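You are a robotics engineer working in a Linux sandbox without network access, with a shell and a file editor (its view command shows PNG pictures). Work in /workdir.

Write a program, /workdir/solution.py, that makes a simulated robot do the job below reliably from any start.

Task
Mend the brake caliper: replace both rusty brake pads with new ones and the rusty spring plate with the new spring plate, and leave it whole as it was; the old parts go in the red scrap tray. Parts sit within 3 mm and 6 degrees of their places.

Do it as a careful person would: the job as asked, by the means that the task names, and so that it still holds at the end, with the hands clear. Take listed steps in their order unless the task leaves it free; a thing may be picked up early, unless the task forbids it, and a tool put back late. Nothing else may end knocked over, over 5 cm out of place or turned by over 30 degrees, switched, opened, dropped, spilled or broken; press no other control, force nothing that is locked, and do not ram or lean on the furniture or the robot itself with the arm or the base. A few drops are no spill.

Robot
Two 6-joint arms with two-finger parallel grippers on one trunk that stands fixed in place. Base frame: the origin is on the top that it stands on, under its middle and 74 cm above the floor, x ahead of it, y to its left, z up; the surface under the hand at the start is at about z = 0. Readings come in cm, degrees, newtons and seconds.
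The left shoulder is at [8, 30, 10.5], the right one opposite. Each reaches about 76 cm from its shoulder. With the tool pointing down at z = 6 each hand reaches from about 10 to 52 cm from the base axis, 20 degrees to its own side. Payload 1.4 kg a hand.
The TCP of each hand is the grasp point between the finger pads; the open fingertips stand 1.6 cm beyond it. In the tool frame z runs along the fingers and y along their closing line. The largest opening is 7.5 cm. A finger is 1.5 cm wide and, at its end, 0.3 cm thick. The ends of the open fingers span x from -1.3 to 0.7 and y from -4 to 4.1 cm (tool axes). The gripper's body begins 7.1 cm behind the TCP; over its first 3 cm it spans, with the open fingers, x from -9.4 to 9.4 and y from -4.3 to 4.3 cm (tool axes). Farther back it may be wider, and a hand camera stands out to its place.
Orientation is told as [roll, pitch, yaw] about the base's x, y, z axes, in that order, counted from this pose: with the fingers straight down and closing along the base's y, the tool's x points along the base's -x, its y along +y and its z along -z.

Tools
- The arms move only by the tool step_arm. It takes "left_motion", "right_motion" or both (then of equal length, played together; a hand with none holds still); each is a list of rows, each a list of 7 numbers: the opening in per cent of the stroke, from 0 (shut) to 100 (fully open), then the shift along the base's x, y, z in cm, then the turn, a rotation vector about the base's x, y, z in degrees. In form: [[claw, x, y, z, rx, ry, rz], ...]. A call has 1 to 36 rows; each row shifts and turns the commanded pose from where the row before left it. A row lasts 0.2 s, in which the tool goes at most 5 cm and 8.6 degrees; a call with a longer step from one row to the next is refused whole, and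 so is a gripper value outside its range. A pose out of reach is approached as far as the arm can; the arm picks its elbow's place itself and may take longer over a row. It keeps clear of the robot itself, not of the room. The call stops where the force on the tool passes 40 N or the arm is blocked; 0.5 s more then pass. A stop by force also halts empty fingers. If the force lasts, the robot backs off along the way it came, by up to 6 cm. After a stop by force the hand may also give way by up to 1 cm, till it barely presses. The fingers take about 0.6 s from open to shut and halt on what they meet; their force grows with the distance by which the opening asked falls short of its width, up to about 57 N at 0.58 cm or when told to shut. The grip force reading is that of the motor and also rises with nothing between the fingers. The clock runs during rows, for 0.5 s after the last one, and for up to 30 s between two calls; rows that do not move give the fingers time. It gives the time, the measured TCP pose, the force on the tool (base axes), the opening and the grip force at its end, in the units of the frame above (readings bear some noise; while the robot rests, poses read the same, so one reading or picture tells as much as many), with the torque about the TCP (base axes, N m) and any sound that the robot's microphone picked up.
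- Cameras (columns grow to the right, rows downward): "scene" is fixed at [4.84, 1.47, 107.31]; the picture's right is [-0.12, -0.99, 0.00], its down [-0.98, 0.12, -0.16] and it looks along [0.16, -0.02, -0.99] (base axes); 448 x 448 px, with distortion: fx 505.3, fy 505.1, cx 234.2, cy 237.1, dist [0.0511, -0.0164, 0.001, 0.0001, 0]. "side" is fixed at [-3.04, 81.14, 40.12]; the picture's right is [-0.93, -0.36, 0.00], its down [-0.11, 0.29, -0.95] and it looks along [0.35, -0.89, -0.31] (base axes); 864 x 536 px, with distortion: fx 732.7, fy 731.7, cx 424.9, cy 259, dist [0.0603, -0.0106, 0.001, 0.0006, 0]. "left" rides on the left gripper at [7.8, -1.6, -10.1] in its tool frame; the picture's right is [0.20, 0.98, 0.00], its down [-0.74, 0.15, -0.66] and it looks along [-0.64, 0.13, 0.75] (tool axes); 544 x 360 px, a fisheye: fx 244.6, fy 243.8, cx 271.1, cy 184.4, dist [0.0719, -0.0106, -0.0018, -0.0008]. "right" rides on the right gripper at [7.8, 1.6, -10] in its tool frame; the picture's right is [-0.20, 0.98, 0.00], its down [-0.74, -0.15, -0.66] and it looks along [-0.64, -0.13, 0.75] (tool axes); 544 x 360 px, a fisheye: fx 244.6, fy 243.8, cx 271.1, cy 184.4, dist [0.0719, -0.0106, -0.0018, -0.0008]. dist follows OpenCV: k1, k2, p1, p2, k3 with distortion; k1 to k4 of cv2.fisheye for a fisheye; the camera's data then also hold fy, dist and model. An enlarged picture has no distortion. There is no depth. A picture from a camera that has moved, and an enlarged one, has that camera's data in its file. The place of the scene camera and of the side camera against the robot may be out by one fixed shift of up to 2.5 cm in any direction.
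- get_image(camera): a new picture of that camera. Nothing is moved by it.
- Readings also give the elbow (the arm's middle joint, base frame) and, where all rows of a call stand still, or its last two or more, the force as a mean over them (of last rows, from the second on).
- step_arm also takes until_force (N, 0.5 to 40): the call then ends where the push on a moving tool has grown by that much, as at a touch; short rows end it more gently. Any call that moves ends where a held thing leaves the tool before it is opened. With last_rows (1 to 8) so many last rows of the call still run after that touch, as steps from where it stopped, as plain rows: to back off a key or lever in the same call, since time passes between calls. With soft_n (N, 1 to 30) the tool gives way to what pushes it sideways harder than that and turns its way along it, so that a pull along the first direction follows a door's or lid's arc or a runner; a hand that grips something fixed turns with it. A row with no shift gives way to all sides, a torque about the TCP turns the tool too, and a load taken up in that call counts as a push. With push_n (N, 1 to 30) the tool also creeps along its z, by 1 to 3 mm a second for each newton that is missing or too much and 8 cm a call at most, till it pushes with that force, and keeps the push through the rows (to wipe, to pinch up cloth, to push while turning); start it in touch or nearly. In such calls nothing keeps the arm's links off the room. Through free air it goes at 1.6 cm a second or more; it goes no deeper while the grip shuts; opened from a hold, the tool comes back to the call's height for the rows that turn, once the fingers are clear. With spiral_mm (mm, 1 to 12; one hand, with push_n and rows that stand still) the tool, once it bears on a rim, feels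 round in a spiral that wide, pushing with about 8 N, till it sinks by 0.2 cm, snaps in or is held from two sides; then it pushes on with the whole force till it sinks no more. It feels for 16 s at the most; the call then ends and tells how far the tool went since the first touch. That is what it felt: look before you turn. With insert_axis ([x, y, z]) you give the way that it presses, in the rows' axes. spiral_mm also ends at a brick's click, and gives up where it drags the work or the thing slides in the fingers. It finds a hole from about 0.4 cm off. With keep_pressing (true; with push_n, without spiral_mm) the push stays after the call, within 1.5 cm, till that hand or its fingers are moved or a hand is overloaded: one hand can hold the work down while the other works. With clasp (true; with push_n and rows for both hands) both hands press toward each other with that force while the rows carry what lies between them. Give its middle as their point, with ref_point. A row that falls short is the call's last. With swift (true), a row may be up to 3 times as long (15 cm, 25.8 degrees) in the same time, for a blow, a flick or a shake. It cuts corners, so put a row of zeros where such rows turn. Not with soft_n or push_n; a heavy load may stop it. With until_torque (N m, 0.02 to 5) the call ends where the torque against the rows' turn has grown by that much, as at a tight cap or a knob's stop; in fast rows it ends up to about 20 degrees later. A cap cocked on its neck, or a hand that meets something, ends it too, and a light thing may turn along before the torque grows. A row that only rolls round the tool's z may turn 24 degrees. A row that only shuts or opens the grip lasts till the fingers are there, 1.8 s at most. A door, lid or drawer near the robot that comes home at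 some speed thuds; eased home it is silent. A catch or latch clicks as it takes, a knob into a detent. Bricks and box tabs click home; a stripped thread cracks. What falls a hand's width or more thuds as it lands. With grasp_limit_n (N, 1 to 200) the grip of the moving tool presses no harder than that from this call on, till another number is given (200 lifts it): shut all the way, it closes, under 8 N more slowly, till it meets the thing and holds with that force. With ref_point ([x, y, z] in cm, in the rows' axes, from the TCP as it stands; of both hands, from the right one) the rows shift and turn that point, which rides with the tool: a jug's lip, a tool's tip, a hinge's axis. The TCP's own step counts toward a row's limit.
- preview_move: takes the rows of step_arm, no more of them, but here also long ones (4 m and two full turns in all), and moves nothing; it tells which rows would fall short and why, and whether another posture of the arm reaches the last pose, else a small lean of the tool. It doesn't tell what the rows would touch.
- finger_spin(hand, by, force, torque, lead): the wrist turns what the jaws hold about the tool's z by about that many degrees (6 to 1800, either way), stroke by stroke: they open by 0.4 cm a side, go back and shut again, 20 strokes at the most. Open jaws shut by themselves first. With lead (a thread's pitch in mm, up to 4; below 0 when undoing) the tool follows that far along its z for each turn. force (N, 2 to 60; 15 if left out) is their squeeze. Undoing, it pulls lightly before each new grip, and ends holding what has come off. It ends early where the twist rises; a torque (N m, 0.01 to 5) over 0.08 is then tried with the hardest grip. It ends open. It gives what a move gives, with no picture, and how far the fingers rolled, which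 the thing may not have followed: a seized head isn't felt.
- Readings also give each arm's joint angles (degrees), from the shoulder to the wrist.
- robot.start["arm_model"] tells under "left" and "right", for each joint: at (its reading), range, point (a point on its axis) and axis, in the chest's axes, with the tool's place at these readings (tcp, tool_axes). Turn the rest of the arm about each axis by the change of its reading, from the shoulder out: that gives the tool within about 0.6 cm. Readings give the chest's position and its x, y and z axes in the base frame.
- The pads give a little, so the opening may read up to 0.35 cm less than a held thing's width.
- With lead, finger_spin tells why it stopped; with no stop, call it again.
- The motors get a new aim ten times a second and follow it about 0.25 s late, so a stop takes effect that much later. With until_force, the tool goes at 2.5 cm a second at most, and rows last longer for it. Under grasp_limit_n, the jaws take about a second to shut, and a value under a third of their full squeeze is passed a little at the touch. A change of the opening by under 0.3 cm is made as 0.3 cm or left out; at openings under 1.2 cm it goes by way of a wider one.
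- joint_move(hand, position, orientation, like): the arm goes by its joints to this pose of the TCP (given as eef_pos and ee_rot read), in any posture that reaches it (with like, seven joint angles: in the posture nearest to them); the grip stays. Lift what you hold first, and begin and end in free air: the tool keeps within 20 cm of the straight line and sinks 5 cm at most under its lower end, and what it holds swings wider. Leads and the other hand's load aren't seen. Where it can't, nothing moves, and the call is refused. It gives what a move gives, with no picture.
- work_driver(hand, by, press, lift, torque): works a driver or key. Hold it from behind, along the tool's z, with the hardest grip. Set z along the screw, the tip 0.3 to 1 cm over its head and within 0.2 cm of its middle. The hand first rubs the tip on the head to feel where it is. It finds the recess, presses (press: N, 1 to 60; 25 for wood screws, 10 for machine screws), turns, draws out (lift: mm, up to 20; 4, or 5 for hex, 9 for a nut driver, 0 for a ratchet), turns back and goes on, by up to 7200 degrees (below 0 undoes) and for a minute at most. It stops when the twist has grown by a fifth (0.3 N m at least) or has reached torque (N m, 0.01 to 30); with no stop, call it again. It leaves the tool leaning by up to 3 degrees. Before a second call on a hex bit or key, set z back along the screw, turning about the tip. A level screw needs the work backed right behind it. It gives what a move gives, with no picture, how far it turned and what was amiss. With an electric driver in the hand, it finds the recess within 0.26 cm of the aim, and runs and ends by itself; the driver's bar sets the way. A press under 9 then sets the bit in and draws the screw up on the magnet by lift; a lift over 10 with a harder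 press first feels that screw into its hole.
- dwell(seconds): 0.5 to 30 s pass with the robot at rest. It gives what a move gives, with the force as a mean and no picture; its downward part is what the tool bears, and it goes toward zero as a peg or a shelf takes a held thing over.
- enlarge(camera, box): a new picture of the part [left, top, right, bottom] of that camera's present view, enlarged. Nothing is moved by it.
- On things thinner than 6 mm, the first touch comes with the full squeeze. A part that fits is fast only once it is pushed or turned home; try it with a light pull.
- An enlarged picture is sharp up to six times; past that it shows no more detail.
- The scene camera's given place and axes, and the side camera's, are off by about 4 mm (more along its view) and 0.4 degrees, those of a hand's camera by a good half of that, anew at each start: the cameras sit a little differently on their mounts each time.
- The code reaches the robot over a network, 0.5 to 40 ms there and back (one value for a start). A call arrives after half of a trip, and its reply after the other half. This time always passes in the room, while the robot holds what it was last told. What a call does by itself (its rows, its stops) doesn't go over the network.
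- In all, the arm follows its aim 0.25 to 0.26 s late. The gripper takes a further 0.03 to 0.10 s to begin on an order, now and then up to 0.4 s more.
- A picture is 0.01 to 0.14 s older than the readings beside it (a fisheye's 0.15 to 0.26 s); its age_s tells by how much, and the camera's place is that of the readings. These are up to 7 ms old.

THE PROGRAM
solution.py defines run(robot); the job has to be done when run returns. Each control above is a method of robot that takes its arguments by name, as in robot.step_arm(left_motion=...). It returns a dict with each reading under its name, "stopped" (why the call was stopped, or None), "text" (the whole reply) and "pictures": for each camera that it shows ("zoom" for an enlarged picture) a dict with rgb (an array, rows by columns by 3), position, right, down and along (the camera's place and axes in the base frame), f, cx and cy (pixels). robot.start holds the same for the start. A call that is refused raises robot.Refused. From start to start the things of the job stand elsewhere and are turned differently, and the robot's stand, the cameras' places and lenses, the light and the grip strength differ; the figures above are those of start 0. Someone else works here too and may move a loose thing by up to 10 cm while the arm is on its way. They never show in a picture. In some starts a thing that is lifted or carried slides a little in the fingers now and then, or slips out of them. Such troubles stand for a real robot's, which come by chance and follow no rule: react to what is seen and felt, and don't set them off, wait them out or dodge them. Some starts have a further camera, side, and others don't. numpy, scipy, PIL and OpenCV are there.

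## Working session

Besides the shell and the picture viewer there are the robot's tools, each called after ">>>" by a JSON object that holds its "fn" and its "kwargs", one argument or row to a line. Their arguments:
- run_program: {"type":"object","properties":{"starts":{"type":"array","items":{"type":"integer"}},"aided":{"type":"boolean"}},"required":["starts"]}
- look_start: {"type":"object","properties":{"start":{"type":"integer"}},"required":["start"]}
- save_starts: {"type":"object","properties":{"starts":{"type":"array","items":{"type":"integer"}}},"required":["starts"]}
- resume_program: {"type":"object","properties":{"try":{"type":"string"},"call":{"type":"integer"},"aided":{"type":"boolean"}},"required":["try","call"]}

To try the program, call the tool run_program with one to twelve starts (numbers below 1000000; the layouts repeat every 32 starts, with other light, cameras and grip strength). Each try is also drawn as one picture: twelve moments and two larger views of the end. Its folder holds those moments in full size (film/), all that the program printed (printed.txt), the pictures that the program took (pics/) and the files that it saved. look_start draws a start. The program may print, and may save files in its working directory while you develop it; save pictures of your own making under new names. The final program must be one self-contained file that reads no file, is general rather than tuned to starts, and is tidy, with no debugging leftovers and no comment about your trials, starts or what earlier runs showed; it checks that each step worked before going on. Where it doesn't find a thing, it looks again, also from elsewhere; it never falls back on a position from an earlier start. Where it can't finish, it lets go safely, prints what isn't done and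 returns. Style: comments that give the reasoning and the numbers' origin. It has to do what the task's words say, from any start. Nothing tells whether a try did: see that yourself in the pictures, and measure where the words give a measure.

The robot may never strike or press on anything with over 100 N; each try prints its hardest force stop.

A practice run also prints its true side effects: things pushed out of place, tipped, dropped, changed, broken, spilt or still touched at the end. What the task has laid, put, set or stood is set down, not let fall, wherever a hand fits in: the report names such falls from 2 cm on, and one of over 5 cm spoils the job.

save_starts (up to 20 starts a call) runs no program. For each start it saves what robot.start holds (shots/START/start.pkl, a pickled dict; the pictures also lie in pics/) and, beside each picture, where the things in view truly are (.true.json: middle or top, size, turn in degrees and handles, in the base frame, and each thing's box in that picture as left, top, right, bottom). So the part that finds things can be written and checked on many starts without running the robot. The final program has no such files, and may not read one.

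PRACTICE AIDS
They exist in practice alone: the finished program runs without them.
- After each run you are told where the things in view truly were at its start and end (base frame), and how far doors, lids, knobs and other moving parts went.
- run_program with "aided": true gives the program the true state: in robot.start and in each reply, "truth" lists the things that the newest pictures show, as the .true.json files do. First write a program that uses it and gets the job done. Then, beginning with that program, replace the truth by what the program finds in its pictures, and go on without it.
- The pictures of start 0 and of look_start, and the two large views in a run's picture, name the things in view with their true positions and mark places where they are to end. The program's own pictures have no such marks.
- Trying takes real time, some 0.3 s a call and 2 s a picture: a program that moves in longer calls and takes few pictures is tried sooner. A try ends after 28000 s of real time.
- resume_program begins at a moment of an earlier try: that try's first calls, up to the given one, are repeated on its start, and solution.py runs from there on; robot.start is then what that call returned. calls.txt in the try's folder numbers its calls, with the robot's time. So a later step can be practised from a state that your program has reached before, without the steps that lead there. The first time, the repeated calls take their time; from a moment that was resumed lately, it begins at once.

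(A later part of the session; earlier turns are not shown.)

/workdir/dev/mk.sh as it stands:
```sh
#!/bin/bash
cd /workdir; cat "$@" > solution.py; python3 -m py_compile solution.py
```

```bash
cd /workdir && dev/mk.sh src/*.py && cp solution.py /tmp/final_candidate.py && sed -n 1,700p solution.py
```

```text
"""Mend the brake caliper.

The arm nearer to the caliper does all the work: it pulls the two pins and lays them on the bench, lays the
rusty spring plate and pads in the tray, fits the new ones, and pushes the pins home again.

Every thing has a model of convex solids, which is fitted to the edges in the cameras' pictures. The arm's
readings are off by degrees, so the arm is first calibrated on the caliper, and again before each fine move.
Each step is checked by the grip's width, the arm's lag and a picture. After trouble, the part is searched
for, taken up from however it lies, and the step is begun again.

Lengths are in cm, angles in degrees, forces in N.
"""

import collections
import contextlib
import copy
import itertools

import cv2
import numpy as np
from scipy import ndimage
from scipy.spatial import ConvexHull
from scipy.spatial.distance import cdist
from scipy.spatial.transform import Rotation


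# ---------------------------------------------------------------------------
# Poses (4 x 4 matrices)
# ---------------------------------------------------------------------------

DOWN = np.diag([-1.0, 1.0, -1.0])  # the tool's axes at roll = pitch = yaw = 0
CHANCE = np.random.default_rng(0)


def rot(v):
    """The matrix of a rotation vector."""
    return cv2.Rodrigues(np.radians(np.asarray(v, float)))[0]


def rvec(R):
    """The rotation vector of a matrix."""
    return np.degrees(Rotation.from_matrix(R[:3, :3]).as_rotvec())


def pose(p=(0, 0, 0), R=None):
    T = np.eye(4)
    T[:3, 3] = p
    if R is not None:
        T[:3, :3] = R
    return T


def move(x=0.0, y=0.0, z=0.0):
    return pose((x, y, z))


def turn(x=0.0, y=0.0, z=0.0):
    return pose(R=rot((x, y, z)))


def flat(x, y, yaw, z=0.0):
    return pose((x, y, z), rot((0, 0, yaw)))


def inv(T):
    return pose(-T[:3, :3].T @ T[:3, 3], T[:3, :3].T)


def apply(T, P):
    return np.asarray(P, float) @ T[:3, :3].T + T[:3, 3]


def yaw_of(T):
    return np.degrees(np.arctan2(T[1, 0] - T[0, 1], T[0, 0] + T[1, 1]))


def norm(v):
    return float(np.linalg.norm(v))


def unit(v):
    v = np.asarray(v, float)
    return v / (np.linalg.norm(v, axis=-1, keepdims=True) + 1e-12)


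def square(M):
    """The rotation nearest to a matrix of rounded axes."""
    u, _, v = np.linalg.svd(np.asarray(M, float))
    return u @ v


def gap(A, B):
    """Shift and turn (in the frame that both are given in) from pose A to pose B."""
    return np.r_[B[:3, 3] - A[:3, 3], rvec(B[:3, :3] @ A[:3, :3].T)]


def nudge(T, d):
    """Pose T after the shift and turn d, the inverse of gap."""
    return pose(T[:3, 3] + d[:3], rot(d[3:]) @ T[:3, :3])


def twist(d):
    return pose(d[:3], rot(d[3:]))


# ---------------------------------------------------------------------------
# Pictures
# ---------------------------------------------------------------------------

class Picture:
    """A picture with its lens model; T is the camera's pose (x right, y down, z along)."""

    def __init__(self, data):
        self.rgb = np.ascontiguousarray(data["rgb"][..., :3])
        self.h, self.w = self.rgb.shape[:2]
        self.T = pose(data["position"], square(np.array([data["right"], data["down"], data["along"]]).T))
        self.f = np.array([data["f"], data.get("fy", data["f"])], float)
        self.c = np.array([data["cx"], data["cy"]], float)
        self.model = data.get("model")
        self.k = np.array(data.get("dist", [0] * 5), float)
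        self._features = {}

    def _fisheye(self, t):
        t2, k = np.minimum(t * t, 2.5), self.k
        return 1 + t2 * (k[0] + t2 * (k[1] + t2 * (k[2] + t2 * k[3])))

    def pixels(self, X):
        """Where points, given in the camera's frame, appear."""
        if self.model == "fisheye":
            r = np.hypot(X[..., 0], X[..., 1]) + 1e-9
            t = np.arctan2(r, X[..., 2])
            return X[..., :2] * (t * self._fisheye(t) / r)[..., None] * self.f + self.c
        u = X[..., :2] / np.maximum(X[..., 2:], 1e-3)
        if self.model:
            k, x, y = self.k, u[..., :1], u[..., 1:]
            r2 = np.minimum(x * x + y * y, 1.5)
            skew = np.concatenate([2 * k[2] * x * y + k[3] * (r2 + 2 * x * x),
                                   k[2] * (r2 + 2 * y * y) + 2 * k[3] * x * y], -1)
            u = u * (1 + r2 * (k[0] + r2 * (k[1] + r2 * k[4]))) + np.clip(skew, -0.02, 0.02)
        return u * self.f + self.c

    def project(self, P):
        return self.pixels(apply(inv(self.T), P))

    def rays(self, uv):
        """The unit directions, in the camera's frame, in which pixels look."""
        d = (np.asarray(uv, float) - self.c) / self.f
        if self.model == "fisheye":
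            r = np.linalg.norm(d, axis=-1, keepdims=True) + 1e-9
            t = r
            for _ in range(7):
                t = r / self._fisheye(t)
            return np.concatenate([d / r * np.sin(t), np.cos(t)], -1)
        u, one = d, np.ones_like(d[..., :1])
        for _ in range(5 if self.model else 0):
            u = u + d - (self.pixels(np.concatenate([u, one], -1)) - self.c) / self.f
        return unit(np.concatenate([u, one], -1))

    def on_level(self, uv, z):
        """Where the pixels' rays meet the level plane at height z."""
        d = self.rays(uv) @ self.T[:3, :3].T
        return self.T[:3, 3] + d * (z - self.T[2, 3]) / np.minimum(d[..., 2:], -1e-3)

    def inside(self, uv, border=3):
        ok = (uv[..., 0] > border) & (uv[..., 0] < self.w - 1 - border)
        ok &= (uv[..., 1] > border) & (uv[..., 1] < self.h - 1 - border)
        if self.model == "fisheye":  # the image circle ends just inside the picture's width
            ok &= np.linalg.norm(uv - self.c, axis=-1) < 0.48 * self.w
        return ok

    def features(self, blur):
        """Lightness, yellowness and redness; the last two hardly change with the light."""
        if blur not in self._features:
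            rgb = cv2.GaussianBlur(self.rgb.astype(np.float32), (0, 0), blur)
            self._features[blur] = tint(rgb)
        return self._features[blur]


def tint(rgb):
    r, g, b = rgb[..., 0], rgb[..., 1], rgb[..., 2]
    mean = (r + g + b) / 3 + 20  # the 20 keeps the grain of dark parts down
    return np.stack([np.log(mean), (0.5 * (r + g) - b) / mean, (r - g) / mean], -1).astype(np.float32)


def sample(image, uv):
    """Bilinear lookup at an array (n, m, 2) of pixels."""
    uv = np.asarray(uv, np.float32)
    return cv2.remap(image, uv[..., 0], uv[..., 1], cv2.INTER_LINEAR, borderMode=cv2.BORDER_REPLICATE)


def shoot(robot, camera, lens, T, points):
    """A new picture from a camera at pose T; given points, only the part of it around them, enlarged."""
    if points is None:
        return Picture(robot.get_image(camera=camera)["pictures"][camera])
    uv, size = lens.pixels(apply(inv(T), points)), np.array([lens.w, lens.h])
    low, high = np.clip(uv.min(0), 0, size), np.clip(uv.max(0), 0, size)
    side = np.clip((high - low).max() + 20, 100, 300)  # beyond six times, enlarging shows no more
    corner = np.clip((low + high - side) / 2, 0, size - side)
    box = [int(v) for v in (*corner, *(corner + side))]
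    return Picture(robot.enlarge(camera=camera, box=box)["pictures"]["zoom"])


class Stand:
    """A camera that is fixed in the room; shift is by how much its place is off, once that is known."""

    def __init__(self, robot, name):
        self.robot, self.name, self.lens = robot, name, Picture(robot.start["pictures"][name])
        self.shift, self.aligned = np.eye(4), False

    def picture(self, points=None):
        pic = shoot(self.robot, self.name, self.lens, self.shift @ self.lens.T, points)
        pic.T = self.shift @ pic.T
        return pic


# ---------------------------------------------------------------------------
# Shapes: unions of convex solids
# ---------------------------------------------------------------------------

# The materials and their typical colours; GREY is the bench and the robot.
GREY, YELLOW, NAVY, BLUE, RUST, BLACK, STEEL, WOOD, RED = range(9)
TINTS = tint(np.array([(120, 120, 120), (180, 130, 25), (50, 70, 115), (25, 85, 190), (125, 72, 52),
                       (30, 30, 30), (180, 180, 180), (205, 165, 110), (170, 45, 45)], np.float32))


class Shape:
    def __init__(self, solids):
        self.solids = solids
        planes, first, ends, sides, material, corners = [], [], [], [], [], []
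        for stuff, points in solids:
            hull = ConvexHull(points)
            eq = hull.equations
            same = (np.abs(eq[:, None] - eq[None]).max(-1) < 1e-5).argmax(1)
            kept, face = np.unique(same, return_inverse=True)
            for i, simplex in enumerate(hull.simplices):
                for k, j in enumerate(hull.neighbors[i]):
                    if i < j and face[i] != face[j]:
                        ends.append(np.delete(simplex, k) + len(corners))
                        sides.append((face[i] + len(planes), face[j] + len(planes)))
            first.append(len(planes))
            planes.extend(eq[kept])
            material.extend([stuff] * len(kept))
            corners.extend(points)
        self.planes, self.first = np.array(planes, np.float32), np.array(first)
        self.ends, self.sides = np.array(ends, int).reshape(-1, 2), np.array(sides, int).reshape(-1, 2)
        self.material, self.corners = np.array(material), np.array(corners, float)
        self.solid = np.repeat(np.arange(len(first)), np.diff(np.r_[first, len(planes)]))
        self.low, self.high = self.corners.min(0), self.corners.max(0)
        self.middle = (self.low + self.high) / 2
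        self.radius = np.linalg.norm(self.corners - self.middle, axis=1).max()

    def outline(self, spacing):
        """Points along all edges, one to a cube of that size; they stand for the shape in clearance tests."""
        a, b = self.corners[self.ends[:, 0]], self.corners[self.ends[:, 1]]
        lines = [np.linspace(p, q, int(2 * norm(q - p) / spacing) + 2) for p, q in zip(a, b)]
        P = np.vstack([self.corners, *lines])
        return P[np.unique(np.floor(P / spacing), axis=0, return_index=True)[1]]

    def skin(self, count):
        """Points strewn evenly over the outer faces, with their normals and materials."""
        faces = [(points[simplex], plane[:3], stuff) for stuff, points in self.solids for hull in [ConvexHull(points)]
                 for simplex, plane in zip(hull.simplices, hull.equations)]
        corners, normals, stuff = map(np.array, zip(*faces))
        area = np.cumsum(np.linalg.norm(np.cross(corners[:, 1] - corners[:, 0], corners[:, 2] - corners[:, 0]), axis=1))
        k = np.searchsorted(area, (np.arange(count) + 0.5) * area[-1] / count)
        P = np.einsum("nc,ncx->nx", CHANCE.dirichlet((1, 1, 1), count), corners[k])
        outer = self.distance(P + 0.05 * normals[k]) > 0
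        return P[outer], normals[k][outer], stuff[k][outer]

    def cast(self, origin, dirs):
        """Distance to the first hit (inf for none) and the plane hit, for rays in the shape's frame."""
        depth, plane = np.full(len(dirs), np.inf), np.zeros(len(dirs), int)
        to = self.middle - origin
        along = dirs @ to
        near = np.flatnonzero((to @ to - along ** 2 < self.radius ** 2) & (along > -self.radius))
        height = (self.planes[:, :3] @ origin + self.planes[:, 3]).astype(np.float32)
        for i in range(0, len(near), 2000):
            part = near[i:i + 2000]
            rate = self.planes[:, :3] @ dirs[part].T.astype(np.float32)
            rate[np.abs(rate) < 1e-7] = 1e-7
            t = -height[:, None] / rate
            into = np.where(rate < 0, t, -np.inf)
            enter = np.maximum.reduceat(into, self.first)
            leave = np.minimum.reduceat(np.where(rate > 0, t, np.inf), self.first)
            enter[(enter > leave) | (enter < 0)] = np.inf
            solid = enter.argmin(0)
            depth[part] = enter.min(0)
            plane[part] = np.where(self.solid[:, None] == solid, into, -np.inf).argmax(0)
        return depth, plane

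    def distance(self, P):
        """A lower bound of the points' distance from the shape; negative inside it."""
        height = self.planes[:, :3] @ P.T + self.planes[:, 3:]
        return np.maximum.reduceat(height, self.first).min(0)


def block(stuff, x, y, z):
    return [(stuff, np.array([(a, b, c) for a in x for b in y for c in z], float))]


def plate(stuff, x, profile):
    """A convex profile of (y, z) points, drawn out along x."""
    return [(stuff, np.array([(a, b, c) for a in x for b, c in profile], float))]


def bevelled(stuff, x, y, z, bevel):
    """A block with its upper edges cut off."""
    top = block(stuff, (x[0] + bevel, x[1] - bevel), (y[0] + bevel, y[1] - bevel), z[1:])[0][1]
    return [(stuff, np.vstack([block(stuff, x, y, (z[0], z[1] - bevel))[0][1], top]))]


def turned(stuff, rings, y, z, n=20):
    """A body of revolution about a line along x; rings are (x, radius)."""
    a = np.arange(n) * 2 * np.pi / n
    return [(stuff, np.vstack([np.c_[np.full(n, x), y + r * np.cos(a), z + r * np.sin(a)] for x, r in rings]))]


def mirrored(solids, *axes):
    for axis in axes:
        flip = np.where(np.arange(3) == axis, -1, 1)
        solids = solids + [(stuff, points * flip) for stuff, points in solids]
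    return solids


def placed(solids, T):
    return [(stuff, apply(T, points)) for stuff, points in solids]


# ---------------------------------------------------------------------------
# The things of the job. Their sizes were measured in close-up pictures.
# The caliper's frame has its origin on the bench under its middle, x along the
# pins toward their heads, y along the pads and z up.
# ---------------------------------------------------------------------------

WALL_IN, WALL_OUT, WALL_TOP = 2.63, 4.0, 9.4  # the two walls that carry the pins
WINDOW, BRIDGE_TOP = 5.08, 9.0                # the bridges join the walls at y = +-WINDOW
DISC_TOP = 6.6
PAD_HEIGHT, PAD_PLATE, PAD_TAB = 8.8, 0.5, 2.4
HANDLE_HEIGHT, HANDLE_WIDTH = 3.4, 1.6        # the bow on the spring plate
SHAFT, SHAFT_RADIUS = 8.5, 0.25               # a pin
HEAD, HEAD_RADIUS = 2.2, 0.63
TRAY_FLOOR, TRAY_RIM, TRAY_INSIDE = 0.4, 3.5, (10.2, 11.2)

# Where the parts sit in the caliper, and the new pads in their holder.
PAD_SEATS = [turn(z=a) @ move(2.57, 0, 2.8) for a in (0, 180)]
SPRING_SEAT = move(z=7.2)
PIN_SEATS = [move(WALL_OUT, y, 8.48) for y in (-3.8, 3.8)]
HOLDER_SEATS = [turn(z=a) @ move(3.56, 0, 0.4) for a in (0, 180)]


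def caliper_solids():
    x = (WALL_IN, WALL_OUT)
    quarter = plate(YELLOW, x, [(2.9, 1), (5.2, 1), (7.2, 4), (7.2, 8.4), (6.2, WALL_TOP), (3.3, WALL_TOP), (2.9, 9)])
    quarter += plate(YELLOW, x, [(1.8, 1), (2.9, 1), (2.9, 6.3), (1.8, 4.8)])
    quarter += turned(YELLOW, [(WALL_OUT, 2.0), (5.45, 2.0), (6.1, 1.6)], 3.9, 4.1)
    quarter += turned(BLACK, [(WALL_OUT, 0.68), (4.45, 0.68)], 6.3, 6.6, 6)
    quarter += block(YELLOW, (1.08, WALL_IN), (WINDOW, 6.4), (1, 6.8))
    bridge = plate(YELLOW, (-WALL_IN, WALL_IN), [(WINDOW, 6.8), (7.2, 6.8), (7.2, 8.4), (6.6, BRIDGE_TOP),
< truncated lines 359-424 >
... 3)]
PALM = Shape(palm_solids())
CAMERA = Shape(block(GREY, (0, 9.6), (-2.9, 2.9), (-13, -9.8)))


# ---------------------------------------------------------------------------
# How the things lie and how they are held
# ---------------------------------------------------------------------------

TIP = 1.6  # the fingertips stand this far beyond the TCP
STROKE = 7.5
UP = np.array([0.0, 0.0, 1.0])
# T is the tool's pose in the thing's frame; flaw ranks the hold among others, the firmest lowest;
# askew is the angle by which the thing is swung round as the fingers shut.
Grasp = collections.namedtuple("Grasp", "T thickness opening flaw askew", defaults=[0.0, 0.0])


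def tool(p, yaw, lean=0.0):
    """A tool pose: the hand camera looks along 'yaw', and the fingers lean that way."""
    return pose(p, rot((0, 0, yaw)) @ rot((0, -lean, 0)) @ DOWN)


def grasps(point, depth, yaws, leans, thickness, opening):
    """Grasps from above, with the fingertips 'depth' beyond a point of the thing."""
    return [Grasp(tool(point, yaw, lean) @ move(z=depth - TIP), thickness, opening) for lean in leans for yaw in yaws]


def pinches(points, axis, thickness, depths, flaw):
    """Grasps from all sides, with the fingers closing along an axis of the thing."""
    across = (turn(z=90), turn(), turn(x=90))[axis]
    return [Grasp(pose(point) @ across @ grasp.T, thickness, min(thickness + 1.6, STROKE), flaw - 0.3 * depth)
            for point in points for depth in depths
            for grasp in grasps((0, 0, 0), depth, (0, 180), range(0, 360, 15), thickness, None)]


def resting(shape, T):
    """Pose T, lifted or lowered until the shape touches the bench."""
    return move(z=-apply(T, shape.corners)[:, 2].min()) @ T


def centred(shape, T):
    """Pose T, shifted until the shape touches the bench with its middle over the origin."""
    return resting(shape, pose(-apply(T, shape.middle)) @ T)


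class Thing:
    """offset is its pose in its carrier, the thing that it sits in, or else on the bench; None while not known."""

    rests = [np.eye(4)]               # how it can lie, the handiest way first
    twins = [np.eye(4), turn(z=180)]  # the turns that leave it as it was

    def __init__(self, name, shape, colour, carrier=None, offset=None, seat=None):
        self.name, self.shape, self.colour, self.points = name, shape, colour, shape.outline(0.7)
        self.carrier, self.offset, self.seat = carrier, offset, seat
        self.trail = collections.deque(maxlen=3)  # the last poses that it was taken from or lost at
        self.rests = [centred(shape, T) for T in self.rests]

    @property
    def T(self):
        if self.carrier is None:
            return self.offset
        return None if self.carrier.T is None else self.carrier.T @ self.offset

    def put(self, T, carrier=None):
        self.carrier, self.offset = carrier, T if carrier is None else inv(carrier.T) @ T

    def middle(self):
        return apply(self.T, self.shape.middle)

    def spans(self, P):
        """Whether points are within its outline on the bench."""
        return (np.abs(apply(inv(self.T), P)[..., :2]) < self.shape.high[:2]).all(-1)


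class Part(Thing):
    """A thing that the hand takes.

    weight (N) is from the arm's sag. way_out is its straight way from its seat. 'proper' grasps suit
    the caliper; 'makeshift' ones serve to move it from where no proper one can be had. lays are the
    ways to set it down: a resting pose, and a tip about its y from which it settles into that.
    """

    def shifts(self):
        """From its seat along its way out, about a centimetre apart."""
        return np.linspace(0 * UP, self.way_out, int(norm(self.way_out)) + 1)

    def lay(self, rest, tip):
        """Its pose as it is let go and as it comes to lie."""
        return resting(self.shape, self.rests[rest] @ turn(y=tip)), self.rests[rest]

    def settled(self, T, level):
        """Pose T, or the resting pose on that level if T is as near to one as a fit's error."""
        for rest, twin in itertools.product(self.rests, self.twins):
            M = flat(*apply(T, self.shape.middle)[:2], yaw_of(T @ inv(rest @ twin)), level) @ rest @ twin
            if norm(gap(M, T)[3:]) < 4 and abs(apply(T, self.shape.middle)[2] - apply(M, self.shape.middle)[2]) < 0.6:
                return M
        return T

    def alike(self, T, to):
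        """Of the poses that look like T, the one that is turned most like 'to'."""
        return max((T @ twin for twin in self.twins), key=lambda M: np.trace(to[:3, :3].T @ M[:3, :3]))


class Pad(Part):
    weight, way_out = 2.5, 7.4 * UP
    rests, twins = [np.eye(4), turn(y=-90), turn(y=90)], [np.eye(4)]
    lays = [(0, 0)] + [(rest, tip) for tip in (0, 38, -38, 46, -46) for rest in (1, 2)]
    # On the faces of the tab, down to the height of the ears.
    proper = grasps((-0.25, 0, 6.6), 0, (90, -90), (20, 25, 15, 30, 10), PAD_PLATE, 2.4)
    # On the tab's faces and edges, on an ear, on plate and lining, across the lining, and across it all.
    makeshift = (pinches([(-0.25, 0, 7.5)], 0, PAD_PLATE, (0.9,), 0)
                 + pinches([(-0.25, 0, 7.2)], 1, PAD_TAB, (0.9, 0.4, 0.15, -0.1), 0)
                 + pinches([(-0.25, y, 5.7) for y in (-3.8, 3.8)], 0, PAD_PLATE, (0.7,), 0.6)
                 + pinches([(-0.75, y, 2.2) for y in (-3.2, 0, 3.2)], 0, 1.5, (0.6,), 0.2)
                 + pinches([(-1.0, 0, 2.2)], 2, 4.4, (0.1,), 0.3)
                 + pinches([(-0.25, y, 3.3) for y in (-3.8, 3.8)], 2, 6.6, (0.6, 0.1), 0.8))


class Spring(Part):
    weight, way_out = 0.4, 2.4 * UP
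    rests = [np.eye(4), turn(y=108), turn(x=148.4)]  # upright, on its side, on the handle and a wing's end
    lays = [(rest, tip) for rest in (0, 1) for tip in (0, 15, -15, 30, -30)] + [(2, 0)]
    # On the handle. At a lean near 18 degrees the flared fingers have room between the pads' tabs.
    proper = grasps((0, 0, 1.9), 0, (0, 180), (18, 22, 14), HANDLE_WIDTH, 2.8)
    # On the handle's sides and edges, on a wing's edges, across both bars, and from the handle's top to the plate.
    makeshift = (pinches([(0, 0, 2.4)], 1, HANDLE_WIDTH, (0.5, 0), 0) + pinches([(0, 0, 2.4)], 0, 1.8, (0.5, 0), 0.3)
                 + pinches([(0, 3.7, 0.8)], 0, 1.8, (0.5, 0.2), 0.7)
                 + pinches([(-1.5, 0, 0.07)], 1, 3.2, (0.3, 0), 0.9)
                 + pinches([(0, 0.6, HANDLE_HEIGHT / 2)], 2, HANDLE_HEIGHT, (0.5, 0), 1.2))


class Pin(Part):
    weight, way_out = 0.3, np.array([SHAFT, 0, 0])
    rests = [turn(y=-2.8)]  # on the rim of its head and the end of its shaft
    twins = [turn(x=roll) for roll in (0, 12, -12, 25, -25, 50, -50)]
    lays = [(0, tip) for tip in (0, 15, -15, 30, -30)]
    # On the head, with the shaft under the camera; the bench keeps the fingertips from going deeper.
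    proper = grasps((1.4, 0, 0), 0.5, (0,), (7, 12), 2 * HEAD_RADIUS, 3.0)
    pulling = grasps((1.4, 0, 0), 0.9, (0,), (10, 15, 20), 2 * HEAD_RADIUS, 3.0)
    # On the head, on the shaft and, for narrow places, askew on the shaft.
    makeshift = (pinches([(1.1, 0, 0)], 1, 2 * HEAD_RADIUS, (0.5, 0.25), 0)
                 + pinches([(x, 0, 0) for x in (-1.5, -4, -6.5)], 1, 2 * SHAFT_RADIUS, (0.2,), 0.3)
                 + [g._replace(T=g.T @ turn(z=askew), flaw=1 + abs(askew) / 40, askew=askew)
                    for askew in (20, -20, 40, -40) for x in (-1.5, -4, -6.5)
                    for g in grasps((x, 0, 0), 0.2, (0, 180), (0, 15, -15), 2 * SHAFT_RADIUS, 2.0)])

    def alike(self, T, to):
        """It is round."""
        y = unit(np.cross(to[:3, 2], T[:3, 0]))
        return pose(T[:3, 3], np.c_[T[:3, 0], y, np.cross(T[:3, 0], y)])


class Bench:
    """The things of the job; those that sit in no other have yet to be found."""

    def __init__(self):
        self.caliper, self.tray = Thing("caliper", CALIPER, YELLOW), Thing("tray", TRAY, RED)
        self.holder = Thing("pad holder", HOLDER, BLUE)
        self.pins = [Pin("pin", PIN, STEEL, self.caliper, T, T) for T in PIN_SEATS]
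        self.old = [Spring("rusty spring plate", OLD_SPRING, RUST, self.caliper, SPRING_SEAT, SPRING_SEAT)]
        self.old += [Pad("rusty pad", OLD_PAD, RUST, self.caliper, T, T) for T in PAD_SEATS]
        self.pads = [Pad("new pad", NEW_PAD, BLUE, self.holder, *Ts) for Ts in zip(HOLDER_SEATS, PAD_SEATS)]
        self.spring = Spring("new spring plate", NEW_SPRING, STEEL, seat=SPRING_SEAT)
        self.things = [self.caliper, self.tray, self.holder, *self.pins, *self.old, *self.pads, self.spring]


# ---------------------------------------------------------------------------
# Fitting shapes to pictures by their edges
# ---------------------------------------------------------------------------

def cast(things, dirs):
    """Depth, material and normal of what rays meet; things are (shape, pose in the camera's frame)."""
    depth, stuff, normal = np.full(len(dirs), np.inf), np.full(len(dirs), GREY), np.zeros((len(dirs), 3))
    for shape, T in things:
        d, plane = shape.cast(inv(T)[:3, 3], dirs @ T[:3, :3])
        hit = d < depth
        depth[hit], stuff[hit] = d[hit], shape.material[plane[hit]]
        normal[hit] = shape.planes[plane[hit], :3] @ T[:3, :3].T
    return depth, stuff, normal


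class Edges:
    """Points along those edges of a shape that a picture should show."""

    def __init__(self, pic, shape, T, others=(), count=500):
        eye = inv(T)[:3, 3]
        facing = (shape.planes[:, :3] @ eye + shape.planes[:, 3] > 0)[shape.sides]
        normals = shape.planes[shape.sides, :3]
        sharp = (normals[:, 0] * normals[:, 1]).sum(1) < 0.88
        ends = shape.ends[(facing[:, 0] != facing[:, 1]) | (facing.all(1) & sharp)]
        # Cut the edges finely, then thin the pieces in view out to an even spacing in the picture.
        a, b = shape.corners[ends[:, 0]], shape.corners[ends[:, 1]]
        length = np.linalg.norm(b - a, axis=1)
        away = max(norm(eye - shape.middle) - 0.5 * shape.radius, 6.0)
        pieces = np.ceil(length / max(3 * away / pic.f[0], 0.04)).astype(int)
        edge = np.repeat(np.arange(len(ends)), pieces)
        share = (np.arange(len(edge)) - np.repeat(np.cumsum(pieces) - pieces, pieces) + 0.5) / pieces[edge]
        step = (b - a)[edge]
        P = a[edge] + step * share[:, None]
        X = apply(T, P)
        uv = pic.pixels(X)
        tangent = pic.pixels(apply(T, P + step / pieces[edge, None])) - uv
        size = np.linalg.norm(tangent, axis=1) * (pic.inside(uv, 5) & (X[:, 2] > 1))
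        spacing = max(size.sum() / (2.2 * count), 2.5)
        keep = np.flatnonzero(np.diff(np.floor(np.r_[0, np.cumsum(size)] / spacing)) > 0)
        P, X, uv, across = P[keep], X[keep], uv[keep], unit(tangent[keep, ::-1] * (1, -1))
        # An edge shows where nothing hides it and the two sides of it differ.
        things, far = [(shape, T), *others], np.linalg.norm(X, axis=1)
        side = max(0.6, 0.02 * pic.f[0] / away)
        d0, s0, n0 = cast(things, pic.rays(uv - side * across))
        d1, s1, n1 = cast(things, pic.rays(uv + side * across))
        near = np.minimum(d0, d1)
        jump = np.maximum(d0, d1) > near + 0.5
        shows = (np.abs(near - far) < 0.1 + 5 * side * far / pic.f[0])
        shows &= jump | (s0 != s1) | ((n0 * n1).sum(1) < 0.88)
        self.P, self.uv, self.across = P[shows], uv[shows], across[shows]
        self.change, self.spacing = TINTS[s1[shows]] - TINTS[s0[shows]], spacing
        self.worth = np.where((s0 == RED) & (s1 == RED), 0.3, 1.0)[shows]  # the tray's inner edges are round and faint

    def strength(self, slope):
        """How well slopes (point, place, feature) across the edges suit the materials beside them."""
        hue = self.change[:, 1:]
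        coloured = np.linalg.norm(hue, axis=1) > 0.25
        along = (slope[..., 1:] * unit(hue)[:, None].astype(np.float32)).sum(-1)
        light = np.abs(slope[..., 0])
        # Between colours, the hue must change the right way; elsewhere any change counts.
        by_hue = np.maximum(along + 0.25 * light, 0)
        by_light = np.sqrt(light ** 2 + 0.3 * (slope[..., 1:] ** 2).sum(-1))
        return np.where(coloured[:, None], by_hue, 0.8 * by_light)

    def candidates(self, pic, reach, blur):
        """The offsets (pixels) and weights of the likely edges across each point."""
        step = max(0.5, blur / 2)
        at = np.arange(-np.ceil(reach / step) - 2, np.ceil(reach / step) + 3) * step
        line = self.uv[:, None] + at[None, :, None] * self.across[:, None]
        aside = (self.across[:, ::-1] * (1, -1) * min(0.33 * self.spacing, 3))[:, None]
        image = pic.features(blur)
        profile = sum(sample(image, line + k * aside) for k in (-1, 0, 1)) / 3
        s = self.strength((profile[:, 2:] - profile[:, :-2]) * (1.25 * (blur + 0.5) / step))
        left, mid, right = s[:, :-2], s[:, 1:-1], s[:, 2:]
        peak = (mid > left) & (mid >= right) & pic.inside(line[:, 2:-2], 1)
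        offset = at[2:-2] + step * 0.5 * (left - right) / np.minimum(left - 2 * mid + right, -1e-9)
        weight = np.where(peak, mid ** 2 / (mid ** 2 + 0.12 ** 2), 0)
        best = np.argsort(-weight, axis=1)[:, :6]
        return np.take_along_axis(np.where(peak, offset, 0), best, 1), np.take_along_axis(weight, best, 1)

    def rates(self, pic, T):
        """Pixels by which each edge goes across itself per unit of the six shifts and turns of pose T."""
        base = pic.pixels(apply(T, self.P))
        moved = [pic.pixels(apply(T @ twist(d), self.P)) - base for d in np.eye(6) * 0.01]
        return np.stack([(m * self.across).sum(1) for m in moved], 1) / 0.01

    def best_shift(self, pic, reach, blur):
        """The shift in the picture that lays the most edges on seen ones."""
        image, across = pic.features(blur), self.across.astype(np.float32)
        gx, gy = (cv2.Sobel(image, cv2.CV_32F, k, 1 - k) * (0.31 * (blur + 0.5)) for k in (1, 0))
        a = np.arange(-np.ceil(reach / blur), np.ceil(reach / blur) + 1) * blur
        shifts = np.stack(np.meshgrid(a, a), -1).reshape(-1, 2)
        uv = self.uv[:, None] + shifts
        s = self.strength(sample(gx, uv) * across[:, :1, None] + sample(gy, uv) * across[:, 1:, None]) ** 2
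        score = np.average(s / (s + 0.15 ** 2) * pic.inside(uv), 0, self.worth)
        return shifts[score.argmax()], score.max()


def doubt(sizes, about=np.eye(4)):
    """The covariance of a pose whose shifts and turns have these doubts in the frame 'about' of its own."""
    R, A = about[:3, :3], np.zeros((6, 6))
    A[:3, :3] = A[3:, 3:] = R
    A[:3, 3:] = np.radians(np.cross(about[:3, 3], R.T).T)
    return A @ np.diag(np.square(sizes)) @ A.T


class Fit:
    """A shape's pose T, as fitted to a picture from a guess.

    slack: how far off (cm) the guess may be. prior: the covariance of the guess in the shape's own
    six shifts and turns. others: (shape, pose) of what may hide it or lie behind it.
```

```bash
cd /workdir && cat src/g_arm.py
```

```text
# ---------------------------------------------------------------------------
# The working arm: its calibration and its moves
# ---------------------------------------------------------------------------

class Trouble(Exception):
    """A step did not go as meant."""


EMPTY = 0.15  # shut fingers that read less than this hold nothing
# Degrees by which friction keeps each joint behind its aim; the aim leads by as much.
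LAG = np.array([0.09, 0.19, 0.17, 0.6, 0.6, 0.63])
# Degrees by which the play in its gear keeps each link behind its motor.
PLAY = np.array([0.13, 0.03, 0.02, 0.01, 0.06, 0.05])
# The most by which the tool comes to rest off its aim in free air: as a shift, and as a turn.
SAG = np.array([[1.2], [2.0]])
# Degrees per N m by which each motor stays behind its aim, and by which each link stays behind its motor.
YIELD = 1 / np.array([5.3, 5.3, 5.3, 0.24, 0.24, 0.24])
FLEX = np.array([0.07, 0.07, 0.07, 0.26, 0.3, 0.3])
# The unknowns of the calibration, and their doubt before the first picture: the joints' zeros,
# the give of the outer four per N m of weight, the arm's mount, the camera's mount, and the
# x, y and yaw of the caliper, which is bolted down and so serves as the yardstick.
ZERO, GIVE, MOUNT, EYE, MARK = slice(0, 6), slice(6, 10), slice(10, 16), slice(16, 22), slice(22, 25)
DOUBT = np.array([1.5, 1.5, 1.5, 2.5, 2.5, 2.5, 0.15, 0.25, 0.3, 0.3, 0.7, 0.7, 0.7, 1, 1, 0.5,
                  0.2, 0.25, 0.3, 0.22, 0.22, 0.22, 5, 5, 10])


class Arm:
    """Poses and joint angles given to and by this class are the true ones, not the readings."""

    def __init__(self, robot, side):
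        self.robot, self.side = robot, side
        self.chain, self.real = Chain(robot.start, side), Chain(robot.start, side)
        self.error, self.doubt = np.zeros(25), np.diag(DOUBT ** 2)
        self.error[GIVE] = 0.1, 0.4, 0.5, 0.8
        self.drift, self.effort, self.heading = np.zeros((2, 3)), np.zeros(6), np.zeros(6)
        self.burden, self.opening, self.rested, self.aligned = (0.0, np.zeros(3)), STROKE, True, False
        self.take(robot.start)
        self.aim = read_pose(robot.start, side)
        self.lens = Picture(robot.start["pictures"][side])
        self.eye = inv(self.aim) @ self.lens.T

    def locate(self, read):
        self.reading = self.chain.solve(read, self.reading)[0]
        self.q = self.reading + self.bend(self.reading, self.error)
        self.T = self.real.forward(self.q)

    def take(self, reply):
        self.reading = np.array(reply[self.side + "_joint angles"])[JOINTS]
        self.locate(read_pose(reply, self.side))
        self.width = reply[self.side + "_finger_gap"]
        self.force = np.array(reply[self.side + "_ft_force"])
        self.text = reply["text"]

    # -- calibration

    def torque(self, q):
        """What the motors exert beyond the arm's own weight; burden is a held thing's weight and its middle."""
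        T, points, axes = self.chain.walk(q)
        return self.effort + np.cross(axes, apply(T, self.burden[1]) - points)[:, 2] * self.burden[0] / 100

    def bend(self, q, error):
        """True less read joint angles."""
        T, points, axes = self.chain.walk(q)
        # Rough middles and masses (kg) of the forearm, the two wrist motors and the hand.
        middles = np.array([(points[2] + points[3]) / 2, points[3], points[4], T[:3, 3] - 11 * T[:3, 2]])
        weights = np.outer([0.9, 0.4, 0.35, 0.8], (0, 0, -0.1))
        load = [axes[j] @ np.cross(middles[j - 2:] - points[j], weights[j - 2:]).sum(0) for j in range(2, 6)]
        return error[ZERO] + np.r_[0, 0, error[GIVE] * load] - FLEX * self.torque(q) - PLAY * self.heading

    def camera(self, error):
        q = self.reading + self.bend(self.reading, error)
        return twist(error[MOUNT]) @ self.chain.forward(q) @ self.eye @ twist(error[EYE])

    def learn(self, pic, fit):
        """A Kalman step from a fit of the caliper; tells whether the fit could be believed."""
        seen = inv(pic.T) @ fit.T

        def miss(error):
            return gap(np.eye(4), inv(flat(*error[MARK])) @ self.camera(error) @ seen)

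        # The model is not exact, so what was learnt in other postures counts for a little less.
        self.doubt[ZERO, ZERO] += np.diag(np.square(0.1 * LAG))
        r = miss(self.error)
        J = np.stack([miss(self.error + 0.01 * d) - r for d in np.eye(25)], 1) / 0.01
        # Play in the joints leaves about 0.04 cm and 0.15 degrees unexplained.
        noise = fit.spread + np.diag(np.square([0.04] * 3 + [0.15] * 3))
        weight = np.linalg.inv(J @ self.doubt @ J.T + noise)
        if r @ weight @ r > 60:  # far beyond chance for six numbers: a wrong fit
            return False
        gain = self.doubt @ J.T @ weight
        self.error, self.doubt = self.error - gain @ r, self.doubt - gain @ J @ self.doubt
        self.real = self.chain.mounted(twist(self.error[MOUNT]), self.error[ZERO])
        self.locate(self.chain.forward(self.reading))
        pic.T = self.camera(self.error)
        fit.T = pic.T @ seen
        return True

    def picture(self, points=None):
        if not self.rested:  # the soft joints creep on, and a picture is a quarter of a second old
            self.take(self.robot.dwell(seconds=0.7))
            self.rested = True
        pic = shoot(self.robot, self.side, self.lens, self.camera(self.error), points)
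        self.locate(pic.T @ inv(self.eye))
        pic.T = self.camera(self.error)
        return pic

    # -- moves

    def aim_for(self, q, lead=0.0):
        """The pose to command, so that the arm comes to rest at joint angles q."""
        aim = self.chain.forward(q - self.bend(q, self.error) + YIELD * self.torque(q) + lead)
        return nudge(aim, (self.drift @ self.swing(q).T).ravel())

    def send(self, steps):
        rows = [[100 * self.opening / STROKE, *map(float, d)] for d in steps]
        for i in range(0, len(rows), 36):
            reply = self.robot.step_arm(**{self.side + "_motion": rows[i:i + 36]})
            self.take(reply)
            self.rested = False
            if reply["stopped"]:  # the next rows then count from where the tool is
                self.aim, self.effort = read_pose(reply, self.side), np.zeros(6)
                self.locate(self.aim)
                raise Trouble(f"the move was stopped: {reply['stopped']}")
            if "out of reach" in self.text:  # they count from the aim that has brought it there
                self.aim = self.aim_for(self.q)
                raise Trouble("a row was out of reach")
        if self.burden[0] and self.width < EMPTY:
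            raise Trouble("the part has left the hand")

    def jaws(self, opening):
        self.opening = opening
        self.send([np.zeros(6)])

    def play(self, path, rest=0, effort=np.zeros(6)):
        """Go through joint angles, a row each, and rest for some rows; effort is torque to exert besides."""
        steps, last, travel, self.effort = [], self.q, np.zeros(6), effort
        for q in path:
            travel = np.clip(travel + q - last, -0.4, 0.4)
            self.heading = np.clip(self.heading + (q - last) / 0.15, -1, 1)
            aim = self.aim_for(q, LAG * np.tanh(travel / 0.2))
            d = gap(self.aim, aim)
            n = int(max(norm(d[:3]) / 4.9, norm(d[3:]) / 8.5)) + 1
            steps += [d / n] * n
            self.aim, last = aim, q
        self.send(steps + [np.zeros(6)] * rest)

    def swing(self, q):
        """The axes that turn with the first joint; in these, the arm's sag is much the same everywhere."""
        return rot(self.chain.axes[0] * q[0])

    def leans(self):
        """Whether the hand or its load rests on something; friction alone reads as up to 7 N upward."""
        return self.force[2] > 14

    def sail(self, path, rest=0):
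        """Play a path through free air; its miss at the end is partly lasting, and is allowed for from then on."""
        self.play(path, rest)
        miss = gap(self.T, self.real.forward(path[-1])).reshape(2, 3)
        if norm(miss[0]) > 1.5:  # more than friction and sag explain
            raise Trouble("something is in the way")
        if not self.leans():
            self.drift = np.clip(self.drift + 0.35 * miss @ self.swing(path[-1]), -SAG, SAG)

    def efforts(self, q, at, force):
        """The joints' torques for a force at a point; and the same, cut where the aim would lead beyond a limit."""
        _, points, axes = self.real.walk(q)
        wanted = np.cross(axes, at - points) @ force / 100
        down, up = np.maximum(np.array([q - self.real.low, self.real.high - q]) - 3, 0) / (YIELD + FLEX)
        return wanted, np.clip(wanted, -down, up)

    def can_bear(self, T, force):
        return np.array_equal(*self.efforts(self.real.solve(T)[0], T[:3, 3], force))

    def bear(self, R, force, point):
        """Exert a pure force at a point of the tool, from where it is, while holding its axes at R.

        The wrist is so soft that a plain lead of the aim would tip the hand by a degree a newton.
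        """
        at = apply(self.T, point)
        q = self.angles(pose(at - R @ point, R))
        self.play([q], rest=1, effort=self.efforts(q, at, force)[1])

    def angles(self, T, near=None):
        q, margin = self.real.solve(T, self.q if near is None else near)
        if margin < 0.5:
            raise Trouble("a pose is out of reach")
        return q

    def glide(self, *goals, pace=1.0, rest=0):
        """Straight lines through poses, at about 'pace' cm a row."""
        path, last = [self.q], self.T
        for goal in goals:
            d = gap(last, goal)
            n = int(max(norm(d[:3]), norm(d[3:]) / 3) / pace) + 1
            for k in range(1, n + 1):
                path.append(self.angles(nudge(last, d * k / n), path[-1]))
            last = goal
        self.sail(path[1:], rest)

    def travel(self, corners, pace):
        """Straight lines in joint space, starting and ending gently."""
        corners = np.array([self.q, *corners])
        length = np.r_[0, np.cumsum(np.abs(np.diff(corners, axis=0) * (1.3, 1.3, 1, 1, 1, 0.6)).max(1) + 1e-6)]
        n = int(length[-1] / pace) + 3
        at = np.cumsum(np.minimum(np.minimum(np.arange(1, n + 1), np.arange(n, 0, -1)), 3))
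        self.sail(np.stack([np.interp(at / at[-1] * length[-1], length, c) for c in corners.T], 1), rest=1)

    def settle(self, goal, tolerance=0.1, point=(0, 0, 0)):
        """In free air, go to a pose, and correct until a point that rides with the tool is where it should be."""
        for _ in range(5):
            self.glide(goal)
            there = norm(apply(goal, point) - apply(self.T, point)) < tolerance and norm(gap(goal, self.T)[3:]) < 0.7
            if there or self.leans():
                break

    def push(self, start, shift, step, give):
        """Go from a pose along a line, a step a call; stop where the tool stays behind by more than 'give'."""
        n = int(np.ceil(norm(shift) / step))
        for k in range(1, n + 1):
            goal = pose(np.multiply(shift, k / n)) @ start
            self.play([self.angles(goal)])
            if gap(self.T, goal)[:3] @ unit(shift) > give:
                return False
        return True

    def drive(self, R, point, way, length):
        """Move a point of the tool along 'way' against a tight fit, with a force that grows until it yields.

        It ends after 'length', at a snap or at the most force that the soft wrist can lead by, and
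        gives the force that it has come to.
        """
        start, gone, force = apply(self.T, point), 0.0, 6.0
        for _ in range(40):
            self.bear(R, force * way, point)
            step = (apply(self.T, point) - start) @ way - gone
            gone += step
            if gone > length or force > 27 or "snap" in self.text or "pop" in self.text:
                break
            force = max(1.0, force + (2 if step < 0.08 else 2.5 * (0.45 - step)))
        return force
```

```bash
cd /workdir && (time timeout 500 python3 dev/mock.py 16 2>&1 | tail -5); dev/mk.sh src/*.py; cmp solution.py /tmp/final_candidate.py && echo same; grep -n "open(\|import os\|pickle\|truth" solution.py
```

```text
/workdir/src/g_arm.py:168: RuntimeWarning: divide by zero encountered in divide
  down, up = np.maximum(np.array([q - self.real.low, self.real.high - q]) - 3, 0) / (YIELD + FLEX)
/workdir/src/g_arm.py:168: RuntimeWarning: invalid value encountered in divide
  down, up = np.maximum(np.array([q - self.real.low, self.real.high - q]) - 3, 0) / (YIELD + FLEX)
16 6s 260 1105 ['pin[29, -50]', 'pin[20, -54]', '[-8, -6]', '[10, 5]', '[10, -6]']
same
real	0m6.960s
user	0m8.335s
sys	0m0.336s
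```

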